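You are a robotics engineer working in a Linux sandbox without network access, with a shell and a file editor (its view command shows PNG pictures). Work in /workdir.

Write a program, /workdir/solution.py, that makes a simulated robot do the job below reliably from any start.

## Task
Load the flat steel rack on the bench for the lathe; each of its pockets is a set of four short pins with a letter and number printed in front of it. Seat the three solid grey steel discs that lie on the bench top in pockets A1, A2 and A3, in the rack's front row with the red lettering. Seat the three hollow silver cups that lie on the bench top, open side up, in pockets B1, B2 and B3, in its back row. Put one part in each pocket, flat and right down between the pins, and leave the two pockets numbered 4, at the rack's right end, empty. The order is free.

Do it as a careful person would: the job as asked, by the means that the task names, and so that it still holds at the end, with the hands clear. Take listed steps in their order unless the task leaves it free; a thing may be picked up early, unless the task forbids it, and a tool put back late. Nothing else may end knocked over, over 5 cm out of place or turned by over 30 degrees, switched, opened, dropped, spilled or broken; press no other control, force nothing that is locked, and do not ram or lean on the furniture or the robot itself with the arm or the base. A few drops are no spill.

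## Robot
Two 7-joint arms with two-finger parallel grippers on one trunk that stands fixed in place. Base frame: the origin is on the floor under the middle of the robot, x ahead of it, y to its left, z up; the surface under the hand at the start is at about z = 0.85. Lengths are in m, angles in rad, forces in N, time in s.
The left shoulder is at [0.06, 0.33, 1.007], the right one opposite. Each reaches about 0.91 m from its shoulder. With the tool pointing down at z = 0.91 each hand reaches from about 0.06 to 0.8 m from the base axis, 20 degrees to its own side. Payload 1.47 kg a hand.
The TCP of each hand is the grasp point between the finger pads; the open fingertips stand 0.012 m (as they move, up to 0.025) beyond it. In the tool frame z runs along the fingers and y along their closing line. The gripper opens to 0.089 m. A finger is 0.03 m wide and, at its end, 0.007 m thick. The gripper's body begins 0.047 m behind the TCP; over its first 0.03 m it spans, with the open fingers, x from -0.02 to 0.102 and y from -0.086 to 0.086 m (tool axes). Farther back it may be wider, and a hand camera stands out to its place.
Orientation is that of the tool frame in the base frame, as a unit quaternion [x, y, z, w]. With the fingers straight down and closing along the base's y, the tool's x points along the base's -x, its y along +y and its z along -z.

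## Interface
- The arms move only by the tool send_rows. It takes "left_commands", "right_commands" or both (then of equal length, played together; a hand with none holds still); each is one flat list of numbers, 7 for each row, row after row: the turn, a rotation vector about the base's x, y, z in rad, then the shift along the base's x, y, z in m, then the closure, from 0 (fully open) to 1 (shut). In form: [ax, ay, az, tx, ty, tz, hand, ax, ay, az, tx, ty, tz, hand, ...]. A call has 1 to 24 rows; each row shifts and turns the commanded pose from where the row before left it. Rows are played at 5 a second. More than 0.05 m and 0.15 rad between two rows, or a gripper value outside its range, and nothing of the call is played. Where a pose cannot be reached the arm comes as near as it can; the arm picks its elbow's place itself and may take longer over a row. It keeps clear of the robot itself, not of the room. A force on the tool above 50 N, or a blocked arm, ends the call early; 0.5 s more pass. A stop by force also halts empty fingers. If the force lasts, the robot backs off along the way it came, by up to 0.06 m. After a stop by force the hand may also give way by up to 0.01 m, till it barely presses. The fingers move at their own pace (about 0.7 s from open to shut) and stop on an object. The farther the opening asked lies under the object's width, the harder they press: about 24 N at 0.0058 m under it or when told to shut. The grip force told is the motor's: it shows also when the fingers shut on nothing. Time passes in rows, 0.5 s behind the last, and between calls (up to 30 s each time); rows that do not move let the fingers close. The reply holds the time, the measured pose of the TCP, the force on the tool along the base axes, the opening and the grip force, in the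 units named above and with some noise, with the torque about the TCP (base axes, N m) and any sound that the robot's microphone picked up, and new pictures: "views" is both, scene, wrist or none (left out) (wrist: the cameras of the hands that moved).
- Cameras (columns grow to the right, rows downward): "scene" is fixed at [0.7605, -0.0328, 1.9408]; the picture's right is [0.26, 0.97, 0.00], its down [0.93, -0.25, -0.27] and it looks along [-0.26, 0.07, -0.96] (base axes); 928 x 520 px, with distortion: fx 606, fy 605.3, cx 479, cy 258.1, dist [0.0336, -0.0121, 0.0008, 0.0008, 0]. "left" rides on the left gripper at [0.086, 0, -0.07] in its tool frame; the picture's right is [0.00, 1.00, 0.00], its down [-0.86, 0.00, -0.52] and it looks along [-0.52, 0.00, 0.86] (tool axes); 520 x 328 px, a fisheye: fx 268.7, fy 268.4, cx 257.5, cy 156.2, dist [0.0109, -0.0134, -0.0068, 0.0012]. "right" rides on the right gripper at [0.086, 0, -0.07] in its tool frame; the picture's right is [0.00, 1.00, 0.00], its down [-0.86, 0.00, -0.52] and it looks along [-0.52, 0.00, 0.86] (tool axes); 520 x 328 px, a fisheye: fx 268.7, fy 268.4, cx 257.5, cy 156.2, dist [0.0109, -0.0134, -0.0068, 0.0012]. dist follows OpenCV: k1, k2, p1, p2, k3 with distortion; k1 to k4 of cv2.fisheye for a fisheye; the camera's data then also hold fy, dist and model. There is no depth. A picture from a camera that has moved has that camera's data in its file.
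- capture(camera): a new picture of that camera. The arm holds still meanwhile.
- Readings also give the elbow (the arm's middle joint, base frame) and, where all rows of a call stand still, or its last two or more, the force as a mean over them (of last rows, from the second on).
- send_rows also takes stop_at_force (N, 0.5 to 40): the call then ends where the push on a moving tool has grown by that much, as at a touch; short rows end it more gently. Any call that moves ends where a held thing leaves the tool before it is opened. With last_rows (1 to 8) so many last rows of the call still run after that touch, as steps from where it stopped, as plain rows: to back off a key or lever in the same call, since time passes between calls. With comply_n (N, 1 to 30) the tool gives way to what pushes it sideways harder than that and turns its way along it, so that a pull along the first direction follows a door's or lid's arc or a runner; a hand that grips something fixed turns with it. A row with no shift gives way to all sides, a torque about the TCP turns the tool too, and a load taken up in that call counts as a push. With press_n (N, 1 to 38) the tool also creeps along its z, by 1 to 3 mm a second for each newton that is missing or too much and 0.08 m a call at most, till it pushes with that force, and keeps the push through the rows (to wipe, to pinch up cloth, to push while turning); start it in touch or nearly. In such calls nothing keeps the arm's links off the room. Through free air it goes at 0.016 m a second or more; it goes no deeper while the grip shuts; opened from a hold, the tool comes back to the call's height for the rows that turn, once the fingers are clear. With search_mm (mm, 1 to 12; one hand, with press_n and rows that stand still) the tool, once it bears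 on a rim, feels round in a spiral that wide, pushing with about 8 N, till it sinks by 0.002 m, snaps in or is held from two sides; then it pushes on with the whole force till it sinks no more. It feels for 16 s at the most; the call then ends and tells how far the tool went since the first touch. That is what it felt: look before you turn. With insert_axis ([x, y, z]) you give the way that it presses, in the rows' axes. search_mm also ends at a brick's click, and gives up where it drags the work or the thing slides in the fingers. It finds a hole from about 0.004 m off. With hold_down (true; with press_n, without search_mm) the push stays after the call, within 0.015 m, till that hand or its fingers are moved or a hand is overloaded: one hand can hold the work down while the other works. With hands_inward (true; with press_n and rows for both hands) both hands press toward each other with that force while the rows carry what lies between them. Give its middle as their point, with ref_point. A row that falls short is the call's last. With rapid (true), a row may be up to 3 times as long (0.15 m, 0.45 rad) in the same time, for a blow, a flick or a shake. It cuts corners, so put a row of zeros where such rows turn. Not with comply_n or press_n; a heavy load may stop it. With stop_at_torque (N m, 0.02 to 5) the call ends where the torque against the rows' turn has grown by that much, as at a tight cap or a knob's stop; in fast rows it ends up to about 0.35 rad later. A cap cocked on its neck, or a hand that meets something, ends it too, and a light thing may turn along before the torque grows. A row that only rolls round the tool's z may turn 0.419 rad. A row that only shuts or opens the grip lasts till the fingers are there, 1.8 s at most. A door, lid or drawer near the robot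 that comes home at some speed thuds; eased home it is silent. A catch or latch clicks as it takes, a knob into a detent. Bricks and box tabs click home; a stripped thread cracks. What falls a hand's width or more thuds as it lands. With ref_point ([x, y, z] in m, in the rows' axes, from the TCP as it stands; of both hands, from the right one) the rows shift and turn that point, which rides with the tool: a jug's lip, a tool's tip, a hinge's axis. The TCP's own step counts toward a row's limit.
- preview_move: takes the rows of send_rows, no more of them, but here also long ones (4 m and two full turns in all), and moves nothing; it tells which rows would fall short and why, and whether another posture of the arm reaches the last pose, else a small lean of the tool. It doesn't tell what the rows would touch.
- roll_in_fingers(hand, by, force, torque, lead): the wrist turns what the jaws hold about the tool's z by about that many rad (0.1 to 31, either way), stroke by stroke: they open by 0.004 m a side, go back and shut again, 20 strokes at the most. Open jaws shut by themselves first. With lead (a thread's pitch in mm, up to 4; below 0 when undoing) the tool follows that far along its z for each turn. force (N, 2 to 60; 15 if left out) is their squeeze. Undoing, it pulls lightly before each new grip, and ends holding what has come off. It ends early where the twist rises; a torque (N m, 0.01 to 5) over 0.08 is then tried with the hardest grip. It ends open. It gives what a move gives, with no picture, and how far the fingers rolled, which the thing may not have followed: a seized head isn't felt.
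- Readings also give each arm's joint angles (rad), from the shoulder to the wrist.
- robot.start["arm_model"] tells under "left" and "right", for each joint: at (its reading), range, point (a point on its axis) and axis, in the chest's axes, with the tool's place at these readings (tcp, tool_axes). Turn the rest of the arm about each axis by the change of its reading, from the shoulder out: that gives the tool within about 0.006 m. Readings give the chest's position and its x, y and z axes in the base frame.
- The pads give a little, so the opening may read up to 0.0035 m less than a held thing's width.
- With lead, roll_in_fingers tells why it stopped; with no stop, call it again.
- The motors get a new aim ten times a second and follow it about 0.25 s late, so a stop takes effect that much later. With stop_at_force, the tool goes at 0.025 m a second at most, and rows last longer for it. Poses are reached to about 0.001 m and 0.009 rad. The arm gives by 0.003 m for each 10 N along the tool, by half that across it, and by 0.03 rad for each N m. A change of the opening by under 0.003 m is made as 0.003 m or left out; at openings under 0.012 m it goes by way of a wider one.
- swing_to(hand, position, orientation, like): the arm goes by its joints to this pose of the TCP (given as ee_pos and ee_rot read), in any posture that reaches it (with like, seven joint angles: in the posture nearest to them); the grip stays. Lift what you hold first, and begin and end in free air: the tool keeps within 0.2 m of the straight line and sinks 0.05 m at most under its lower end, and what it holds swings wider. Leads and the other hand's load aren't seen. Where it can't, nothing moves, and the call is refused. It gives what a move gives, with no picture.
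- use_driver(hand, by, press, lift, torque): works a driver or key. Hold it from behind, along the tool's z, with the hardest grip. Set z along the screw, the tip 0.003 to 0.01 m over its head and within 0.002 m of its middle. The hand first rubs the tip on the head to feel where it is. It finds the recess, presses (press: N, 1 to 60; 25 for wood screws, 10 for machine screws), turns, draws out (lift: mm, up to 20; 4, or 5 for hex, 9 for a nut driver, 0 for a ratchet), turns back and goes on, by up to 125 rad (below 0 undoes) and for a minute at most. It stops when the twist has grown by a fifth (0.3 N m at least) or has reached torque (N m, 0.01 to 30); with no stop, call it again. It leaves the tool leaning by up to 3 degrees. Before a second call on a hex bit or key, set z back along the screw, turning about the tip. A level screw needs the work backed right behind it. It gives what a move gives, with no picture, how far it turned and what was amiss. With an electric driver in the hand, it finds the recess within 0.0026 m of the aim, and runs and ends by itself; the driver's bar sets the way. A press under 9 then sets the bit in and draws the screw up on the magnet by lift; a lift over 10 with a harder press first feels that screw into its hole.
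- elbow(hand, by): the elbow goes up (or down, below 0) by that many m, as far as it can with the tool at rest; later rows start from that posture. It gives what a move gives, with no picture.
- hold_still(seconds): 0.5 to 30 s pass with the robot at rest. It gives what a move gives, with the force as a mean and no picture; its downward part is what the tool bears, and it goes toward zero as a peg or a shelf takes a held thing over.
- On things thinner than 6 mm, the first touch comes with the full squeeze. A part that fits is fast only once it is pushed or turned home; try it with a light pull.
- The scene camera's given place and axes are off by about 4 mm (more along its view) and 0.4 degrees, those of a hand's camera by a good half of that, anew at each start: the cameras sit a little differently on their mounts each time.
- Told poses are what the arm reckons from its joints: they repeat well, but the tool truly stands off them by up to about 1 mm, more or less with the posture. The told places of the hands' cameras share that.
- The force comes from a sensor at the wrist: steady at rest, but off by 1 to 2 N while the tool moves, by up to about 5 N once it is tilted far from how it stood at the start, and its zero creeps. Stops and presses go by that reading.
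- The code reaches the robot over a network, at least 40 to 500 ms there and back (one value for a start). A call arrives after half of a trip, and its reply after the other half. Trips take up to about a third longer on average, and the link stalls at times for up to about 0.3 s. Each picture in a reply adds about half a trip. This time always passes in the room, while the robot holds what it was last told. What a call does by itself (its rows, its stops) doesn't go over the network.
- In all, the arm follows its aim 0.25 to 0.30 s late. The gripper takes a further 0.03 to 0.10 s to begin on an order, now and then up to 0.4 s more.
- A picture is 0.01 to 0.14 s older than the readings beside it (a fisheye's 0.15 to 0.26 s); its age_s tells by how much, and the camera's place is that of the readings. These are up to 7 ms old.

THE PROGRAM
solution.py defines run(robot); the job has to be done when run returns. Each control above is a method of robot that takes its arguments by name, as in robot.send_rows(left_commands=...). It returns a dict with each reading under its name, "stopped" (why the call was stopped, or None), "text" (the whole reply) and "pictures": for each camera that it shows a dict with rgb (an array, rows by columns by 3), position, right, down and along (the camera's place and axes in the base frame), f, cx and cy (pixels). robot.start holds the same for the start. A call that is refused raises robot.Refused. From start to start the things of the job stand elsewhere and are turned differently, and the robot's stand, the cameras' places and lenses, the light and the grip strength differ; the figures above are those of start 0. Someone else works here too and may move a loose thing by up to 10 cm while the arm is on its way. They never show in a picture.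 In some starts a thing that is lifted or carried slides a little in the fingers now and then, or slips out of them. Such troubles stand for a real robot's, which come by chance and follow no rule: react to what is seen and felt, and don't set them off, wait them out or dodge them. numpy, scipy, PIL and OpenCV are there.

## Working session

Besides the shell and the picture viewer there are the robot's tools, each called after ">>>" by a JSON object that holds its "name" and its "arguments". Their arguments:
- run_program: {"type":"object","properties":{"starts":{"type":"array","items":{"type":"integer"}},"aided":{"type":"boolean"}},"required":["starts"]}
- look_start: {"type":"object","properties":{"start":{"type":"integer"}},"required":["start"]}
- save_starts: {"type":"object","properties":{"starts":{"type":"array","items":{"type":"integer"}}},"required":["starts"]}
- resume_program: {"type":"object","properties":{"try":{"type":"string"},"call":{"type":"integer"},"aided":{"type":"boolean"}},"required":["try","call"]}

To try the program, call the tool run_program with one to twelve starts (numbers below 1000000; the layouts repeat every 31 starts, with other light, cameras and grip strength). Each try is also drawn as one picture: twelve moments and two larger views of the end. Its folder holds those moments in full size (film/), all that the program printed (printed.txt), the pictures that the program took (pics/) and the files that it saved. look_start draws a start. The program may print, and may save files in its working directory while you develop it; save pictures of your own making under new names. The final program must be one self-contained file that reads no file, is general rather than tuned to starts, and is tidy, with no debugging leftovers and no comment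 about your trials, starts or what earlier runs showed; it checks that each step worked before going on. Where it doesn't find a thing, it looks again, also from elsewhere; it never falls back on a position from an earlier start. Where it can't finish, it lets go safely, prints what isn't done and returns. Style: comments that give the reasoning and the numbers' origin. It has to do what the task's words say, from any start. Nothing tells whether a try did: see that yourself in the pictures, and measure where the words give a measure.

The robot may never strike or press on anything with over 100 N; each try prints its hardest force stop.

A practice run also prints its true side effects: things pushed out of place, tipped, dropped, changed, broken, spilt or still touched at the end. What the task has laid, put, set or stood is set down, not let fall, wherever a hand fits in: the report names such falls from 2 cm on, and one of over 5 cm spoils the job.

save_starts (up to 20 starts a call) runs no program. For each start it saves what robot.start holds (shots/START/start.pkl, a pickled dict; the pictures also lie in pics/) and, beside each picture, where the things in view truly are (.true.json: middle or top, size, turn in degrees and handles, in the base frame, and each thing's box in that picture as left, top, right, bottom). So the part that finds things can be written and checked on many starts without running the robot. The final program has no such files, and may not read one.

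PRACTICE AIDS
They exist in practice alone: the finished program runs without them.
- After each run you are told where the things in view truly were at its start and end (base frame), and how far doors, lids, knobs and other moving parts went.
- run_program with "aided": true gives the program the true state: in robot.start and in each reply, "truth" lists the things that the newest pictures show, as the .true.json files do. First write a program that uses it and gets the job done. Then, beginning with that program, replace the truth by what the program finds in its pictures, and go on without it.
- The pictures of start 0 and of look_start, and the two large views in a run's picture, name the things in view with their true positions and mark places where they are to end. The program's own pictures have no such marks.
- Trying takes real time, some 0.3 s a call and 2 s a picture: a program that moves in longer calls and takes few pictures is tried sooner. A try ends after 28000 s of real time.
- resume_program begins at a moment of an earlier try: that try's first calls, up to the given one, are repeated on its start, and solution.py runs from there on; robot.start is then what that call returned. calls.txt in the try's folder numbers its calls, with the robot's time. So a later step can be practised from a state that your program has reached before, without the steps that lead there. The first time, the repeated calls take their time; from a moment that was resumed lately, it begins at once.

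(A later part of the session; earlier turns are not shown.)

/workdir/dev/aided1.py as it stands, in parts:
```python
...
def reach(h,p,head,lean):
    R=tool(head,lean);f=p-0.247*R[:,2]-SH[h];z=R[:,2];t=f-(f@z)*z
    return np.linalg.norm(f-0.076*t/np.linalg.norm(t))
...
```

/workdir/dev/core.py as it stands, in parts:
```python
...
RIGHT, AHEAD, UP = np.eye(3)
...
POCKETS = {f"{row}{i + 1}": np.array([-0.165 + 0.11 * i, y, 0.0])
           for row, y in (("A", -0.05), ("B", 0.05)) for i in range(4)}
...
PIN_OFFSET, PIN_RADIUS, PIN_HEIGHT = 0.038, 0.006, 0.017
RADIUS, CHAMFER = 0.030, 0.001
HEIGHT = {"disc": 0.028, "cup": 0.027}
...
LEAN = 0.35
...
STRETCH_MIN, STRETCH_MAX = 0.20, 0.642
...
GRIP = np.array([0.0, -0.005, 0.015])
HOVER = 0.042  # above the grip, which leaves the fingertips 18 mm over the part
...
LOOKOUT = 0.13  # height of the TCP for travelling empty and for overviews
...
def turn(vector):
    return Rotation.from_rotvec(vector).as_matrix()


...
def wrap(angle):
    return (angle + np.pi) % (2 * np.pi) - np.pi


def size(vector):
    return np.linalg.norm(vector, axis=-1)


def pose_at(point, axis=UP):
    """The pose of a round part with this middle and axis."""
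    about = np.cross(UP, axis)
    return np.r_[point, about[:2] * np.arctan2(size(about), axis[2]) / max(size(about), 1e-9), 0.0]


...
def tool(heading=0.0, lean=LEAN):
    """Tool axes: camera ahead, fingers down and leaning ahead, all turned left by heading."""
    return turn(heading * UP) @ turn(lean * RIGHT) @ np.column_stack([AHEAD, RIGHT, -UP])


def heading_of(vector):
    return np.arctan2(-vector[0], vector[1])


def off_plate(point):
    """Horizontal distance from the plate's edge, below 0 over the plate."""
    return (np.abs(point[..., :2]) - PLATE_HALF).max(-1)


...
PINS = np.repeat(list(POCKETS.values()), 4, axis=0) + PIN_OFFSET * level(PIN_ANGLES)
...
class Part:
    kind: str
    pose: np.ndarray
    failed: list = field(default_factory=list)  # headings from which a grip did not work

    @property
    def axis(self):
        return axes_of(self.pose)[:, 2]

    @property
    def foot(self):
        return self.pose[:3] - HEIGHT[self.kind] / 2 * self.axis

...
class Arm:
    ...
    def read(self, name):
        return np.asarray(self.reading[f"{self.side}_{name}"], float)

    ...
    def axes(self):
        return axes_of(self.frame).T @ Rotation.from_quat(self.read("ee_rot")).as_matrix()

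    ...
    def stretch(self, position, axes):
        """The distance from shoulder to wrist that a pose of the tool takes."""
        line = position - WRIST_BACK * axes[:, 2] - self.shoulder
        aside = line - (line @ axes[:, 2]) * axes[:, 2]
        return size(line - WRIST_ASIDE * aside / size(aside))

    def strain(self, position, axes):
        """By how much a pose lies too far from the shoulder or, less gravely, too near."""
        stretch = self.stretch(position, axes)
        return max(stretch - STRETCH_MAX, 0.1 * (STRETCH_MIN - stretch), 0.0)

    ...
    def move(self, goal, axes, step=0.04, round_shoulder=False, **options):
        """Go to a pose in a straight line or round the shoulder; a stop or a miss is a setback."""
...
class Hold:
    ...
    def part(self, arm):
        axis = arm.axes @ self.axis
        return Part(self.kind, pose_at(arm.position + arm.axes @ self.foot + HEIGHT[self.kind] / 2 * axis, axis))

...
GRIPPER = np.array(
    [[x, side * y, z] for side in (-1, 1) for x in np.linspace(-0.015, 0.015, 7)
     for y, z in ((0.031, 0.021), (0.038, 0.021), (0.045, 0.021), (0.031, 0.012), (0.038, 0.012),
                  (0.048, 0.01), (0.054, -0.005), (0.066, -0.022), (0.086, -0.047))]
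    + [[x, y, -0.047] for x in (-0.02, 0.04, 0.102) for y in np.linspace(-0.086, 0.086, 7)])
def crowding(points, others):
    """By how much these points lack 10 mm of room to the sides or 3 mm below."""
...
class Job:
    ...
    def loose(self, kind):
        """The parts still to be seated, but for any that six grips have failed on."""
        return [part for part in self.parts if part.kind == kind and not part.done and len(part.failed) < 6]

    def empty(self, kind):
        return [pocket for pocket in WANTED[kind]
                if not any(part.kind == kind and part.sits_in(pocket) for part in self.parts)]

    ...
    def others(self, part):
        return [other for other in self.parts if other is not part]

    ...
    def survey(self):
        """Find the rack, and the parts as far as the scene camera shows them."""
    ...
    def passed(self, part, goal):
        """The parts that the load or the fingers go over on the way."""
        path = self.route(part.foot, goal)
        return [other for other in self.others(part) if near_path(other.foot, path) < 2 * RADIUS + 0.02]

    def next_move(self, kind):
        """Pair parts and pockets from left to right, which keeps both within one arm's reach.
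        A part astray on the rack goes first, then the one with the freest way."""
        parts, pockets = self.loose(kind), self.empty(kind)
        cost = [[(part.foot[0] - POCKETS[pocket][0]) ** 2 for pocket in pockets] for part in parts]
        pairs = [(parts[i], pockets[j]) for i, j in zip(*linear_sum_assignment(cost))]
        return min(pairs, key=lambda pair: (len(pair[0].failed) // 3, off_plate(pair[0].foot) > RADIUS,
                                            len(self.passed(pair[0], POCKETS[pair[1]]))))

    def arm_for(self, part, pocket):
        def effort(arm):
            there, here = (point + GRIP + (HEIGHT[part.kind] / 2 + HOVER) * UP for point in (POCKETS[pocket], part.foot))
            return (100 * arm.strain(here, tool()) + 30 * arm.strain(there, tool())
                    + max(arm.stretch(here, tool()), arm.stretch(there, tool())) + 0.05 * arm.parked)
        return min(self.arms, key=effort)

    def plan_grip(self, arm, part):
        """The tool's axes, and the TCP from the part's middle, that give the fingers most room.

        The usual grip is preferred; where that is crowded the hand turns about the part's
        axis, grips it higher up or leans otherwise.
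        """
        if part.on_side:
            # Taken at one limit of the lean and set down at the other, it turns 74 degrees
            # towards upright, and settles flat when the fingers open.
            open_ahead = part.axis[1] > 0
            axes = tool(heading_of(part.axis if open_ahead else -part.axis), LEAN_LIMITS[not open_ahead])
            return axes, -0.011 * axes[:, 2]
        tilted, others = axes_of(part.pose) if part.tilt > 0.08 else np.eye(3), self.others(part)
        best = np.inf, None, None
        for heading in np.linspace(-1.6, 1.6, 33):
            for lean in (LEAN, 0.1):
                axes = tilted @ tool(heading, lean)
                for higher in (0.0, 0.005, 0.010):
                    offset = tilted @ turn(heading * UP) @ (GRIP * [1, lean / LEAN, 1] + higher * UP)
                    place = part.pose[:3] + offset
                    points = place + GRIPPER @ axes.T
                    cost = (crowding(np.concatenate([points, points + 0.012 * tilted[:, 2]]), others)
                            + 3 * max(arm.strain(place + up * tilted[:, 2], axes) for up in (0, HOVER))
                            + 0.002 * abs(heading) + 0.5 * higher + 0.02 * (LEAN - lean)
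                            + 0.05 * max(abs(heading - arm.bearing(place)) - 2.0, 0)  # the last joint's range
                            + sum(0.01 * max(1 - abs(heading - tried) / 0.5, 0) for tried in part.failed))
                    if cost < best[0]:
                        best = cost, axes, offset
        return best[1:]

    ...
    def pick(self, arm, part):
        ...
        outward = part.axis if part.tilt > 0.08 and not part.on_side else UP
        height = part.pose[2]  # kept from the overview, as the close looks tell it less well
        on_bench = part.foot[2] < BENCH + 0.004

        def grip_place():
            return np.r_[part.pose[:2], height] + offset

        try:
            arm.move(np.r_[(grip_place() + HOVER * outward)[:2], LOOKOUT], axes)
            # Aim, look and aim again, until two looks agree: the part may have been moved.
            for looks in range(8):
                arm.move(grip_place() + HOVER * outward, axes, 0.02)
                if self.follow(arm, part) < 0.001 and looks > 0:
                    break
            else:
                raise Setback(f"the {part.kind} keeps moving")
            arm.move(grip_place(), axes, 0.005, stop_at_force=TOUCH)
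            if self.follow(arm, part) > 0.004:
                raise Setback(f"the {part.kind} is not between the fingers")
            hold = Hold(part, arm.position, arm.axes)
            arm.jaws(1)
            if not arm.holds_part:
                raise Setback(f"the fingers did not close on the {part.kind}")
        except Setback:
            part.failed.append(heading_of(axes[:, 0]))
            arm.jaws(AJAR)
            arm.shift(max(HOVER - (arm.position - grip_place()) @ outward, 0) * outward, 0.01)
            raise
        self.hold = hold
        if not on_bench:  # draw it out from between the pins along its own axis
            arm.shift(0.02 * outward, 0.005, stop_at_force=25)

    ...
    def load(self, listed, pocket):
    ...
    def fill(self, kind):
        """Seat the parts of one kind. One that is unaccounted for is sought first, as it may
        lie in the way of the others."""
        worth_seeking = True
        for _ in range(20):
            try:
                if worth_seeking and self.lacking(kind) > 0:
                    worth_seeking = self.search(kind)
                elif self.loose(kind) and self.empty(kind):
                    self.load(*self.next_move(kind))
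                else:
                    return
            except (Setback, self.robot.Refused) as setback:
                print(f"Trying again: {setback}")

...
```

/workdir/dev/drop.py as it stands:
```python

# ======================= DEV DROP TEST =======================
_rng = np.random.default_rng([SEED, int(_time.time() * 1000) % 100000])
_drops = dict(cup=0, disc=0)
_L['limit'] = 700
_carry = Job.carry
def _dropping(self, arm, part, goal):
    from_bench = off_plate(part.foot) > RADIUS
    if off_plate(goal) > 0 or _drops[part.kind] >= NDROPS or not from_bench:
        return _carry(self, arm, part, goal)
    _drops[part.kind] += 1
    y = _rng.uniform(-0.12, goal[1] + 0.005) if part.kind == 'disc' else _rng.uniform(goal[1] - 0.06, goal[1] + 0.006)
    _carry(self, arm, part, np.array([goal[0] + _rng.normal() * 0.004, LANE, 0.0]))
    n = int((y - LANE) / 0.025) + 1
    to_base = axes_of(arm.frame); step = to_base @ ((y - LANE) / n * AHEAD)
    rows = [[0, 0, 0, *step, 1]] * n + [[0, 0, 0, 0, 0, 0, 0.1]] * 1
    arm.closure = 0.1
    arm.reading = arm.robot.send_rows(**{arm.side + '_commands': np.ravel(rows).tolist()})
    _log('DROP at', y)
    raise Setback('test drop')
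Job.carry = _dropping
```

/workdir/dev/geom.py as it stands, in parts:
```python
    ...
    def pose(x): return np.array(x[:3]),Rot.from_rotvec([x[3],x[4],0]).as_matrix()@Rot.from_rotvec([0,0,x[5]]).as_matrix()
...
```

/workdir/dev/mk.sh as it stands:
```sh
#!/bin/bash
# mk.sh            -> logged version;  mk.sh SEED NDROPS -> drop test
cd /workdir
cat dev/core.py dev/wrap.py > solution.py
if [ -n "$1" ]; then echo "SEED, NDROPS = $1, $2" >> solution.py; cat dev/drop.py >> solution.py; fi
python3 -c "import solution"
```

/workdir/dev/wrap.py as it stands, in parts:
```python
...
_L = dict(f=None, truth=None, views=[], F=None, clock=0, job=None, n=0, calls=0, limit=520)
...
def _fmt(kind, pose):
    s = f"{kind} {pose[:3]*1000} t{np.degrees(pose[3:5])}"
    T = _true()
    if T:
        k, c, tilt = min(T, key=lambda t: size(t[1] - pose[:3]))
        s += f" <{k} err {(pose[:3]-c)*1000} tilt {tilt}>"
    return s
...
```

```bash
cd /workdir; sed -n 207,236p runs/011_start12/log.txt | cut -c1-330; cat runs/011_start12/printed.txt | head -30
```

```text
[186 392.4] SETBACK load test drop
[186 392.4] next_move =========== cup [-165.9   -1.1   25.2] t[-25.7   0. ] <cup err [ 0.1 -0.1  0.2] tilt 26> -> B1 (0.0s)
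[187 421.1]    rows right 2  [0.6095, 0.0162, 0.9917] q [ 0.   0.5  0.8  1.5 -0.7  1.1  1. ] F [0.5, 0.4, 0.4] 0.0769 0.0 
[189 422.4] look #47 right [-164.8  -55.7  129.7] (0.1s)
[189 422.4] flat_parts none (0.2s)
[190 424.7]    rows right 2  [0.5839, 0.0673, 0.992] q [ 0.2  0.5  0.8  1.5 -0.7  1.1  1.1] F [0.5, -0.4, 0.4] 0.0769 0.0 
[192 426.1] look #48 right [-215.7  -81.3  130.1] (0.0s)
[193 428.3]    rows right 3  [0.5846, -0.0331, 0.9918] q [-0.2  0.3  0.8  1.8 -0.6  0.9  0.9] F [0.6, 0.5, 0.1] 0.0769 0.0 
[195 429.8] look #49 right [-115.1  -81.   130.3] (0.1s)
[195 429.8] stray_part cup [-166.    -1.3   24.9] t[-26.   -0.2] <cup err [ 0.  -0.3 -0.1] tilt 26> (33.5s)
[195 429.8] plan_grip heading 0.28 z [ -9.8 -11.8 -98.8] offset [ 1.4  4.5 20.1] (0.2s)
[196 462.2]    rows right 5  [0.6626, 0.0052, 0.9908] q [ 0.3  1.   0.7  0.6 -0.5  1.6  0.4] F [0.1, -0.1, -0.1] 0.0769 0.1 
[197 463.4]    rows right 1  [0.6628, 0.0051, 0.9918] q [ 0.3  1.   0.7  0.6 -0.5  1.6  0.4] F [0.2, -0.2, 0.2] 0.0769 0.1 
[198 464.5]    rows right 1  [0.6628, 0.0051, 0.9917] q [ 0.3  1.   0.7  0.6 -0.5  1.6  0.4] F [0.2, -0.4, 0.3] 0.0769 0.0 
[198 464.5] SETBACK load the right hand did not get where it was sent
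[198 464.5] next_move =========== cup [-166.    -1.3   24.9] t[-26.   -0.2] <cup err [ 0.  -0.3 -0.1] tilt 26> -> B1 (0.0s)
[199 467.1]    rows right 4  [0.6093, 0.0177, 0.9909] q [ 0.   0.5  0.8  1.5 -0.7  1.   1. ] F [0.8, 0.1, 0.4] 0.0769 0.1 
[201 468.5] look #50 right [-166.1  -55.9  128.9] (0.1s)
[201 468.5] flat_parts none (0.3s)
[202 471.6]    rows right 2  [0.5828, 0.0677, 0.9921] q [ 0.1  0.5  0.8  1.5 -0.7  1.1  1.1] F [0.5, -0.4, -0.3] 0.0769 0.0 
[204 473.0] look #51 right [-216.   -81.8  131. ] (0.1s)
[205 475.9]    rows right 3  [0.5838, -0.0317, 0.9919] q [-0.2  0.3  0.9  1.8 -0.6  0.9  0.9] F [0.7, -0.2, 0.3] 0.0769 0.0 
[207 477.3] look #52 right [-116.6  -81.5  129.8] (0.1s)
[207 477.3] stray_part cup [-166.    -1.3   25. ] t[-25.9   0.1] <cup err [ 0.  -0.3 -0. ] tilt 26> (30.1s)
[207 477.3] plan_grip heading 0.47 z [-16.6 -13.9 -97.6] offset [ 2.4  7.  24.4] (0.2s)
[208 510.1]    rows right 5  [0.6676, 0.0046, 0.9924] q [ 0.3  1.1  0.5  0.4 -0.3  1.7  0.2] F [0.3, -0.7, 0.5] 0.0769 0.1 
[209 511.3]    rows right 1  [0.6675, 0.0051, 0.9916] q [ 0.3  1.1  0.5  0.4 -0.3  1.7  0.2] F [-0.1, -0.4, 0.6] 0.0769 0.0 
[210 512.4]    rows right 1  [0.6675, 0.0051, 0.9915] q [ 0.3  1.1  0.5  0.4 -0.3  1.7  0.2] F [0.1, -0.4, 0.6] 0.0769 0.0 
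[210 512.4] SETBACK load the right hand did not get where it was sent
[210 512.4] next_move =========== cup [-166.    -1.3   25. ] t[-25.9   0.1] <cup err [ 0.  -0.3 -0. ] tilt 26> -> B1 (0.0s)
Trying again: test drop
Trying again: test drop
Trying again: test drop
Trying again: the right hand did not get where it was sent
Trying again: the right hand did not get where it was sent
Trying again: the right hand did not get where it was sent
Trying again: the right hand did not get where it was sent
Trying again: the right hand did not get where it was sent
Trying again: the right hand did not get where it was sent
Trying again: the disc is no longer where it was seen
Trying again: test drop
Trying again: test drop
Trying again: test drop
Trying again: the held disc cannot be seen against the pins
Trying again: the held disc cannot be seen against the pins
Trying again: the held disc cannot be seen against the pins
Traceback (most recent call last):
  File "solution.py", line 1261, in run
    try: _run(_Robot(robot))
         ~~~~^^^^^^^^^^^^^^^
  File "solution.py", line 1175, in run
    job.work()
    ~~~~~~~~^^
  File "solution.py", line 1158, in work
    self.fill(kind)
    ~~~~~~~~~^^^^^^
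```

```bash
cd /workdir; ls; ls runs/011_start12 | head -20; ls shots | head -50 | tr '\n' ' '; python3 - <<'E'
import json,glob
f=sorted(glob.glob('/workdir/shots/*/pics/*scene*.true.json'))[0]
d=json.load(open(f))
for t in (d if isinstance(d,list) else d.get('things',d)): print(str(t)[:260])
E
```

```text
dev
pics
runs
shots
solution.py
start0
calls.txt
film
film.png
log.txt
pics
printed.txt
solution.py
views.pkl
0 1 10 11 12 13 14 15 16 17 18 19 2 20 21 22 23 24 25 26 27 28 29 3 30 31 32 33 34 35 36 37 38 39 4 5 6 7 8 9 {'name': 'turned bearing cup', 'centre': [0.5, 0.1, 0.863], 'size': [0.06, 0.06, 0.027], 'yaw': -90.0, 'tilt': 0, 'foot_top_z': [0.85, 0.877], 'box': [496, 250, 530, 285]}
{'name': 'rack pocket b1', 'top': [0.715, -0.035, 0.862], 'size': [0.064, 0.064], 'yaw': -90.0}
{'name': 'turned bearing cup', 'centre': [0.5, -0.06, 0.863], 'size': [0.06, 0.06, 0.027], 'yaw': -90.0, 'tilt': 0, 'foot_top_z': [0.85, 0.877], 'box': [411, 272, 445, 307]}
{'name': 'rack pocket b2', 'top': [0.715, -0.145, 0.862], 'size': [0.064, 0.064], 'yaw': -90.0}
{'name': 'turned bearing cup', 'centre': [0.5, -0.22, 0.863], 'size': [0.06, 0.06, 0.027], 'yaw': -90.0, 'tilt': 0, 'foot_top_z': [0.85, 0.877], 'box': [323, 294, 360, 330]}
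{'name': 'rack pocket b3', 'top': [0.715, -0.255, 0.862], 'size': [0.064, 0.064], 'yaw': -90.0}
{'name': 'steel billet', 'centre': [0.384, 0.2, 0.864], 'size': [0.06, 0.06, 0.028], 'yaw': 121.0, 'tilt': 0, 'foot_top_z': [0.85, 0.878], 'box': [531, 180, 563, 215]}
{'name': 'rack pocket a1', 'top': [0.615, -0.035, 0.862], 'size': [0.064, 0.064], 'yaw': -90.0}
{'name': 'steel billet', 'centre': [0.397, -0.206, 0.864], 'size': [0.06, 0.06, 0.028], 'yaw': 171.0, 'tilt': 0, 'foot_top_z': [0.85, 0.878], 'box': [320, 239, 355, 274]}
{'name': 'rack pocket a2', 'top': [0.615, -0.145, 0.862], 'size': [0.064, 0.064], 'yaw': -90.0}
{'name': 'steel billet', 'centre': [0.372, -0.416, 0.864], 'size': [0.06, 0.06, 0.028], 'yaw': 135.0, 'tilt': 0, 'foot_top_z': [0.85, 0.878], 'box': [202, 255, 241, 290]}
{'name': 'rack pocket a3', 'top': [0.615, -0.255, 0.862], 'size': [0.064, 0.064], 'yaw': -90.0}
{'name': 'pass tray', 'centre': [0.645, 0.405, 0.877], 'size': [0.22, 0.17, 0.055], 'yaw': -90.0, 'tilt': 0, 'foot_top_z': [0.85, 0.905], 'box': [624, 236, 784, 362]}
```

```bash
cd /workdir; cp dev/core.py dev/core_v6.py; cat > dev/ed7.py <<'E'
s=open('/workdir/dev/core.py').read()
def rep(a,b):
    global s
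    assert s.count(a)==1,(s.count(a),a)
    s=s.replace(a,b)
rep("""    failed: list = field(default_factory=list)  # headings from which a grip did not work
""","""    failed: list = field(default_factory=list)  # (arm, heading) of each grip that did not work
""")
rep("""        def effort(arm):
            there, here = (point + GRIP + (HEIGHT[part.kind] / 2 + HOVER) * UP for point in (POCKETS[pocket], part.foot))
            return (100 * arm.strain(here, tool()) + 30 * arm.strain(there, tool())
                    + max(arm.stretch(here, tool()), arm.stretch(there, tool())) + 0.05 * arm.parked)
        return min(self.arms, key=effort)
""","""        \"\"\"The arm that has to stretch least; an arm that fails on the part soon loses its turn.\"\"\"
        def effort(arm):
            there, here = (point + GRIP + (HEIGHT[part.kind] / 2 + HOVER) * UP for point in (POCKETS[pocket], part.foot))
            return (100 * arm.strain(here, tool()) + 30 * arm.strain(there, tool())
                    + max(arm.stretch(here, tool()), arm.stretch(there, tool()))
                    + 0.05 * arm.parked + 0.08 * sum(tried is arm for tried, _ in part.failed))
        return min(self.arms, key=effort)
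""")
rep("""for tried in part.failed))
""","""for _, tried in part.failed))
""")
rep("""            arm.move(np.r_[(grip_place() + HOVER * outward)[:2], LOOKOUT], axes)
""","""            above = np.r_[(grip_place() + HOVER * outward)[:2], LOOKOUT]
            while arm.stretch(above, axes) > STRETCH_MAX and above[2] > grip_place()[2] + HOVER:
                above -= 0.005 * UP  # far out, the arm reaches further the lower it is
            arm.move(above, axes)
""")
rep("""            part.failed.append(heading_of(axes[:, 0]))
""","""            part.failed.append((arm, heading_of(axes[:, 0])))
""")
rep("""        \"\"\"Pair parts and pockets from left to right, which keeps both within one arm's reach.
        A part astray on the rack goes first, then the one with the freest way.\"\"\"
        parts, pockets = self.loose(kind), self.empty(kind)
        cost = [[(part.foot[0] - POCKETS[pocket][0]) ** 2 for pocket in pockets] for part in parts]
        pairs = [(parts[i], pockets[j]) for i, j in zip(*linear_sum_assignment(cost))]
        return min(pairs, key=lambda pair: (len(pair[0].failed) // 3, off_plate(pair[0].foot) > RADIUS,
                                            len(self.passed(pair[0], POCKETS[pair[1]]))))
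""","""        \"\"\"Pair parts and pockets from left to right, which keeps both within one arm's reach.
        A part astray on the rack goes first, then the one with the freest way. None if no
        part is left that has a clear pocket to go to.\"\"\"
        parts, pockets = self.loose(kind), self.empty(kind)
        cost = np.subtract.outer([part.foot[0] for part in parts], [POCKETS[pocket][0] for pocket in pockets]) ** 2
        pairs = [(parts[i], pockets[j]) for i, j in zip(*linear_sum_assignment(cost))]
        clear = [(part, pocket) for part, pocket in pairs if off_plate(part.foot) < RADIUS or all(
            size((other.pose[:3] - POCKETS[pocket])[:2]) > 2 * RADIUS for other in self.others(part))]
        return min(clear, key=lambda pair: (len(pair[0].failed) // 3, off_plate(pair[0].foot) > RADIUS,
                                            len(self.passed(pair[0], POCKETS[pair[1]]))), default=None)
""")
rep("""                elif self.loose(kind) and self.empty(kind):
""","""                elif self.next_move(kind):
""")
open('/workdir/dev/core.py','w').write(s)
E
python3 dev/ed7.py; python3 - <<'E'
import numpy as np
from scipy.optimize import linear_sum_assignment
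for a,b in (([],[1.,2.]),([1.],[]),([],[])):
    print(linear_sum_assignment(np.subtract.outer(a,b)**2))
E
grep -n "next_move" dev/wrap.py
```

```text
(array([], dtype=int64), array([], dtype=int64))
(array([], dtype=int64), array([], dtype=int64))
(array([], dtype=int64), array([], dtype=int64))
75:_wrap(Job, 'next_move', lambda r, *a: '=========== ' + _fmt(r[0].kind, r[0].pose) + ' -> ' + r[1])
```

```bash
cd /workdir; cat > dev/ed8.py <<'E'
s=open('/workdir/dev/core.py').read()
def rep(a,b):
    global s
    assert s.count(a)==1,(s.count(a),a)
    s=s.replace(a,b)
rep("""        clear = [(part, pocket) for part, pocket in pairs if off_plate(part.foot) < RADIUS or all(
            size((other.pose[:3] - POCKETS[pocket])[:2]) > 2 * RADIUS for other in self.others(part))]
""","""        clear = [(part, pocket) for part, pocket in pairs
                 if all(size((other.foot - POCKETS[pocket])[:2]) > 2 * RADIUS for other in self.others(part))]
""")
open('/workdir/dev/core.py','w').write(s)
s=open('/workdir/dev/wrap.py').read()
rep("""lambda r, *a: '=========== ' + _fmt(r[0].kind, r[0].pose) + ' -> ' + r[1])""","""lambda r, *a: r and '=========== ' + _fmt(r[0].kind, r[0].pose) + ' -> ' + r[1])""")
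open('/workdir/dev/wrap.py','w').write(s)
E
python3 dev/ed8.py; dev/mk.sh; cat >> solution.py <<'E'
_L['limit']=150
_survey=Job.survey
def _s(self):
    _survey(self)
    self.parts=[p for p in self.parts if off_plate(p.foot)>RADIUS]
    self.parts+=[Part('cup',pose_at(POCKETS['B2']+0.0135*UP)),Part('cup',pose_at(POCKETS['B3']+0.0135*UP)),Part('cup',np.array([-0.166,-0.001,0.025,-0.45,0,0]))]
Job.survey=_s
def _w(self):
    self.survey(); self.fill('cup')
Job.work=_w
E
python3 -c "import solution"
```

```text
(no output)
```

>>> {"name": "resume_program", "arguments": {"try": "011_start12", "call": 178, "aided": true}}

```text
start 12: the program crashed; ended at 972 s after 152 calls; force stops 0; side effects: none; picture: runs/012_start12/film.png
truly, at the start (base frame, m): turned bearing cup middle [0.5, 0.15, 0.863], turned -90.0 degrees; rack pocket b1 top [0.715, 0.015, 0.862], turned -90.0 degrees; turned bearing cup middle [0.5, -0.01, 0.863], turned -90.0 degrees; rack pocket b2 top [0.715, -0.095, 0.862], turned -90.0 degrees; turned bearing cup middle [0.5, -0.17, 0.863], turned -90.0 degrees; rack pocket b3 top [0.715, -0.205, 0.862], turned -90.0 degrees; steel billet middle [0.366, 0.173, 0.864], turned 69.0 degrees; rack pocket a1 top [0.615, 0.015, 0.862], turned -90.0 degrees; steel billet middle [0.381, -0.032, 0.864], turned -78.0 degrees; rack pocket a2 top [0.615, -0.095, 0.862], turned -90.0 degrees; steel billet middle [0.534, -0.437, 0.864], turned 24.0 degrees; rack pocket a3 top [0.615, -0.205, 0.862], turned -90.0 degrees; pass tray middle [0.645, 0.455, 0.877], turned -90.0 degrees; gauge plunger middle [0.675, -0.52, 1.06], slid to -0.0 (shut 0.0, open 0.08)
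truly, at the end (base frame, m): turned bearing cup middle [0.664, 0.016, 0.887], turned -93.0 degrees; rack pocket b1 top [0.715, 0.015, 0.862], turned -90.0 degrees; turned bearing cup middle [0.718, -0.095, 0.875], turned -96.0 degrees; rack pocket b2 top [0.715, -0.095, 0.862], turned -90.0 degrees; turned bearing cup middle [0.715, -0.205, 0.875], turned -83.0 degrees; rack pocket b3 top [0.715, -0.205, 0.862], turned -90.0 degrees; steel billet middle [0.366, 0.173, 0.864], turned 69.0 degrees; rack pocket a1 top [0.615, 0.015, 0.862], turned -90.0 degrees; steel billet middle [0.381, -0.032, 0.864], turned -78.0 degrees; rack pocket a2 top [0.615, -0.095, 0.862], turned -90.0 degrees; steel billet middle [0.534, -0.437, 0.864], turned 24.0 degrees; rack pocket a3 top [0.615, -0.205, 0.862], turned -90.0 degrees; gauge plunger middle [0.675, -0.52, 1.06], slid to -0.0 (shut 0.0, open 0.08); bore plug gauge middle [0.84, -0.33, 0.907], turned -90.0 degrees; inspection stamp middle [0.84, -0.215, 0.886], turned -82.0 degrees
truly, parts that move: gauge plunger slides from 0 (shut) to 80 (open) mm: -0 at the start, -0 to -0 on the way, -0 at the end; right bench drawer slides from 0 (shut) to 380 (open) mm: 0 at the start, 0 to 0 on the way, 0 at the end; parts scale tare button slides from 0 (shut) to 2 (open) mm: -0 at the start, -0 to -0 on the way, -0 at the end; spray bottle trigger turns from 0 (shut) to 20 (open) degrees: -0 at the start, -0 to -0 on the way, -0 at the end; left bench drawer slides from 0 (shut) to 380 (open) mm: 0 at the start, 0 to 0 on the way, 0 at the end
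Trying again: the left hand did not get where it was sent
Trying again: the right hand did not get where it was sent
Trying again: the right hand did not get where it was sent
Trying again: the left hand did not get where it was sent
Trying again: the left hand did not get where it was sent
Trying again: the right hand did not get where it was sent
Traceback (most recent call last):
  File "solution.py", line 1269, in run
    try: _run(_Robot(robot))
         ~~~~^^^^^^^^^^^^^^^
  File "solution.py", line 1183, in run
    job.work()
    ~~~~~~~~^^
  File "solution.py", line 1281, in _w
    self.survey(); self.fill('cup')
                   ~~~~~~~~~^^^^^^^
  File "solution.py", line 1154, in fill
    worth_seeking = self.search(kind)
  File "solution.py", line 1240, in g
    try: r = f(*a, **k)
             ~^^^^^^^^^
  File "solution.py", line 918, in search
    self.find(self.nearest_arm(spot), kind, spot)
    ~~~~~~~~~^^^^^^^^^^^^^^^^^^^^^^^^^^^^^^^^^^^^
  File "solution.py", line 871, in find
    view, half = arm.look_at(spot), 0.1
                 ~~~~~~~~~~~^^^^^^
  File "solution.py", line 708, in look_at
    return self.look()
           ~~~~~~~~~^^
  File "solution.py", line 1240, in g
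    try: r = f(*a, **k)
             ~^^^^^^^^^
  File "solution.py", line 696, in look
    self.rest()
    ~~~~~~~~~^^
  File "solution.py", line 692, in rest
    self.reading = self.robot.hold_still(seconds=0.5)
                   ~~~~~~~~~~~~~~~~~~~~~^^^^^^^^^^^^^
  File "solution.py", line 1223, in call
    if _L['calls'] > _L['limit']: raise RuntimeError('dev call limit')
                                  ^^^^^^^^^^^^^^^^^^^^^^^^^^^^^^^^^^^^
RuntimeError: dev call limit
```

```bash
cd /workdir; grep -B3 -A0 -E "SETBACK" runs/012_start12/log.txt | cut -c1-250; grep -A3 plan_grip runs/012_start12/log.txt | cut -c1-250 | head -40
```

```text
[20 497.6]    rows left 4  [0.6743, 0.0128, 0.9509] q [ 0.3  1.1  0.6  0.4 -0.4  1.7  0.3] F [-0.2, -0.3, 0.3] 0.0769 0.1 
[21 498.8]    rows left 1  [0.6744, 0.013, 0.9512] q [ 0.3  1.1  0.6  0.4 -0.4  1.7  0.3] F [0.0, -0.4, 0.2] 0.0769 0.1 
[22 499.9]    rows left 1  [0.6744, 0.013, 0.9512] q [ 0.3  1.1  0.6  0.4 -0.4  1.7  0.3] F [0.1, -0.3, -0.1] 0.0769 0.1 
[22 499.9] SETBACK load the left hand did not get where it was sent
--
[40 565.8]    rows right 4  [0.6713, 0.0096, 0.9521] q [ 0.3  1.1  0.6  0.5 -0.4  1.6  0.4] F [0.0, 0.2, 0.0] 0.0769 0.1 
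[41 567.0]    rows right 1  [0.6718, 0.009, 0.954] q [ 0.3  1.1  0.6  0.5 -0.4  1.6  0.4] F [-0.2, -0.2, 0.3] 0.0769 0.0 
[42 568.2]    rows right 1  [0.6718, 0.0091, 0.9539] q [ 0.3  1.1  0.6  0.5 -0.4  1.6  0.4] F [-0.2, -0.5, 0.1] 0.0769 0.1 
[42 568.2] SETBACK load the right hand did not get where it was sent
--
[53 612.8]    rows right 5  [0.6718, 0.0079, 0.9573] q [ 0.3  1.1  0.7  0.5 -0.4  1.6  0.2] F [-0.3, -0.3, 0.3] 0.0769 0.1 
[54 614.0]    rows right 1  [0.6721, 0.0077, 0.9587] q [ 0.3  1.1  0.7  0.5 -0.4  1.6  0.2] F [-0.3, -0.4, 0.4] 0.0769 0.1 
[55 615.2]    rows right 1  [0.6721, 0.0077, 0.9586] q [ 0.3  1.1  0.7  0.5 -0.4  1.6  0.2] F [-0.2, -0.1, 0.4] 0.0769 0.0 
[55 615.2] SETBACK load the right hand did not get where it was sent
--
[69 673.8]    rows left 5  [0.6764, 0.0141, 0.9521] q [ 0.3  1.2  0.9  0.4 -0.7  1.7  0.2] F [-0.2, -0.5, 0.3] 0.0769 0.1 
[70 675.8]    rows left 1  [0.6763, 0.014, 0.9521] q [ 0.3  1.2  0.9  0.4 -0.7  1.7  0.2] F [-0.2, -0.5, 0.0] 0.0769 0.1 
[71 677.0]    rows left 1  [0.6763, 0.014, 0.9521] q [ 0.3  1.2  0.9  0.4 -0.7  1.7  0.2] F [-0.4, -0.5, 0.2] 0.0769 0.0 
[71 677.0] SETBACK load the left hand did not get where it was sent
--
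[82 723.0]    rows left 6  [0.6762, 0.0129, 0.9561] q [ 0.2  1.1  1.   0.5 -0.6  1.6  0.1] F [-0.2, -0.5, 0.1] 0.0769 0.2 
[83 724.2]    rows left 1  [0.6762, 0.0131, 0.9565] q [ 0.2  1.1  1.   0.5 -0.6  1.6  0.1] F [-0.3, -0.5, 0.3] 0.0769 0.1 
[84 725.4]    rows left 1  [0.6762, 0.0131, 0.9564] q [ 0.2  1.1  1.   0.5 -0.6  1.6  0.1] F [-0.2, -0.4, 0.2] 0.0769 0.1 
[84 725.4] SETBACK load the left hand did not get where it was sent
--
[98 783.0]    rows right 4  [0.6713, 0.0089, 0.9536] q [-2.5 -1.2  2.4  0.4  0.8  1.7  0.1] F [-0.1, -0.7, 1.0] 0.0769 0.1 
[99 784.2]    rows right 1  [0.671, 0.0086, 0.9537] q [-2.5 -1.1  2.4  0.4  0.8  1.7  0.1] F [0.1, -0.4, 0.6] 0.0769 0.0 
[100 785.4]    rows right 1  [0.671, 0.0087, 0.9536] q [-2.5 -1.1  2.4  0.4  0.8  1.7  0.1] F [-0.2, -0.5, 0.6] 0.0769 0.1 
[100 785.4] SETBACK load the right hand did not get where it was sent
[19 465.0] plan_grip heading -0.28 z [  9.1 -11.2 -99. ] offset [-1.3  4.4 20.1] (0.3s)
[20 497.6]    rows left 4  [0.6743, 0.0128, 0.9509] q [ 0.3  1.1  0.6  0.4 -0.4  1.7  0.3] F [-0.2, -0.3, 0.3] 0.0769 0.1 
[21 498.8]    rows left 1  [0.6744, 0.013, 0.9512] q [ 0.3  1.1  0.6  0.4 -0.4  1.7  0.3] F [0.0, -0.4, 0.2] 0.0769 0.1 
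[22 499.9]    rows left 1  [0.6744, 0.013, 0.9512] q [ 0.3  1.1  0.6  0.4 -0.4  1.7  0.3] F [0.1, -0.3, -0.1] 0.0769 0.1 
--
[39 533.5] plan_grip heading 0.28 z [-11.8  -9.7 -98.8] offset [ 1.8  4.1 20.1] (0.2s)
[40 565.8]    rows right 4  [0.6713, 0.0096, 0.9521] q [ 0.3  1.1  0.6  0.5 -0.4  1.6  0.4] F [0.0, 0.2, 0.0] 0.0769 0.1 
[41 567.0]    rows right 1  [0.6718, 0.009, 0.954] q [ 0.3  1.1  0.6  0.5 -0.4  1.6  0.4] F [-0.2, -0.2, 0.3] 0.0769 0.0 
[42 568.2]    rows right 1  [0.6718, 0.0091, 0.9539] q [ 0.3  1.1  0.6  0.5 -0.4  1.6  0.4] F [-0.2, -0.5, 0.1] 0.0769 0.1 
--
[52 580.3] plan_grip heading 0.47 z [-16.3 -13.7 -97.7] offset [ 2.4  6.9 24.4] (0.2s)
[53 612.8]    rows right 5  [0.6718, 0.0079, 0.9573] q [ 0.3  1.1  0.7  0.5 -0.4  1.6  0.2] F [-0.3, -0.3, 0.3] 0.0769 0.1 
[54 614.0]    rows right 1  [0.6721, 0.0077, 0.9587] q [ 0.3  1.1  0.7  0.5 -0.4  1.6  0.2] F [-0.3, -0.4, 0.4] 0.0769 0.1 
[55 615.2]    rows right 1  [0.6721, 0.0077, 0.9586] q [ 0.3  1.1  0.7  0.5 -0.4  1.6  0.2] F [-0.2, -0.1, 0.4] 0.0769 0.0 
--
[68 640.4] plan_grip heading -0.38 z [ 11.9 -11.1 -98.7] offset [-1.7  4.3 20.1] (0.3s)
[69 673.8]    rows left 5  [0.6764, 0.0141, 0.9521] q [ 0.3  1.2  0.9  0.4 -0.7  1.7  0.2] F [-0.2, -0.5, 0.3] 0.0769 0.1 
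[70 675.8]    rows left 1  [0.6763, 0.014, 0.9521] q [ 0.3  1.2  0.9  0.4 -0.7  1.7  0.2] F [-0.2, -0.5, 0.0] 0.0769 0.1 
[71 677.0]    rows left 1  [0.6763, 0.014, 0.9521] q [ 0.3  1.2  0.9  0.4 -0.7  1.7  0.2] F [-0.4, -0.5, 0.2] 0.0769 0.0 
--
[81 690.3] plan_grip heading -0.56 z [ 19.1 -15.  -97. ] offset [-2.7  7.1 24.3] (0.2s)
[82 723.0]    rows left 6  [0.6762, 0.0129, 0.9561] q [ 0.2  1.1  1.   0.5 -0.6  1.6  0.1] F [-0.2, -0.5, 0.1] 0.0769 0.2 
[83 724.2]    rows left 1  [0.6762, 0.0131, 0.9565] q [ 0.2  1.1  1.   0.5 -0.6  1.6  0.1] F [-0.3, -0.5, 0.3] 0.0769 0.1 
[84 725.4]    rows left 1  [0.6762, 0.0131, 0.9564] q [ 0.2  1.1  1.   0.5 -0.6  1.6  0.1] F [-0.2, -0.4, 0.2] 0.0769 0.1 
--
[97 750.5] plan_grip heading 0.28 z [-10.6 -10.6 -98.9] offset [ 1.6  4.2 20.1] (0.2s)
[98 783.0]    rows right 4  [0.6713, 0.0089, 0.9536] q [-2.5 -1.2  2.4  0.4  0.8  1.7  0.1] F [-0.1, -0.7, 1.0] 0.0769 0.1 
[99 784.2]    rows right 1  [0.671, 0.0086, 0.9537] q [-2.5 -1.1  2.4  0.4  0.8  1.7  0.1] F [0.1, -0.4, 0.6] 0.0769 0.0 
[100 785.4]    rows right 1  [0.671, 0.0087, 0.9536] q [-2.5 -1.1  2.4  0.4  0.8  1.7  0.1] F [-0.2, -0.5, 0.6] 0.0769 0.1 
```

```bash
cd /workdir/dev; export OMP_NUM_THREADS=1 OPENBLAS_NUM_THREADS=1; python3 - <<'E'
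from core import *
for lean in (0.1,0.35,0.45,0.6,0.85):
  for higher in (0,0.005,0.01):
    out=[]
    for heading in (0,):
        axes=tool(0,lean); place=POCKETS['B2']+0.0135*UP+GRIP*[1,lean/LEAN,1]+higher*UP
        points=place+GRIPPER@axes.T
        height=points[:,2]
        g=np.maximum(size(points[:, None, :2] - PINS[:, :2]).min(1) - PIN_RADIUS / np.cos(np.pi / 6), height - PIN_HEIGHT).min()
        out.append((round(crowding(points,[])*1000,1), round(g*1000,1), round(height.min()*1000,1)))
    print(lean,higher,out)
E
```

```text
0.1 0 [(np.float64(4.9), np.float64(5.1), np.float64(6.1))]
0.1 0.005 [(np.float64(4.9), np.float64(5.1), np.float64(11.1))]
0.1 0.01 [(np.float64(4.9), np.float64(5.1), np.float64(16.1))]
0.35 0 [(np.float64(5.6), np.float64(4.4), np.float64(3.6))]
0.35 0.005 [(np.float64(5.6), np.float64(4.4), np.float64(8.6))]
0.35 0.01 [(np.float64(4.3), np.float64(5.7), np.float64(13.6))]
0.45 0 [(np.float64(5.5), np.float64(4.5), np.float64(3.1))]
0.45 0.005 [(np.float64(5.5), np.float64(4.5), np.float64(8.1))]
0.45 0.01 [(np.float64(4.1), np.float64(5.9), np.float64(13.1))]
0.6 0 [(np.float64(5.9), np.float64(5.0), np.float64(2.7))]
0.6 0.005 [(np.float64(3.6), np.float64(6.4), np.float64(7.7))]
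0.6 0.01 [(np.float64(3.6), np.float64(6.4), np.float64(12.7))]
0.85 0 [(np.float64(2.5), np.float64(7.5), np.float64(3.4))]
0.85 0.005 [(np.float64(2.5), np.float64(7.5), np.float64(8.4))]
0.85 0.01 [(np.float64(2.5), np.float64(7.5), np.float64(13.4))]
```

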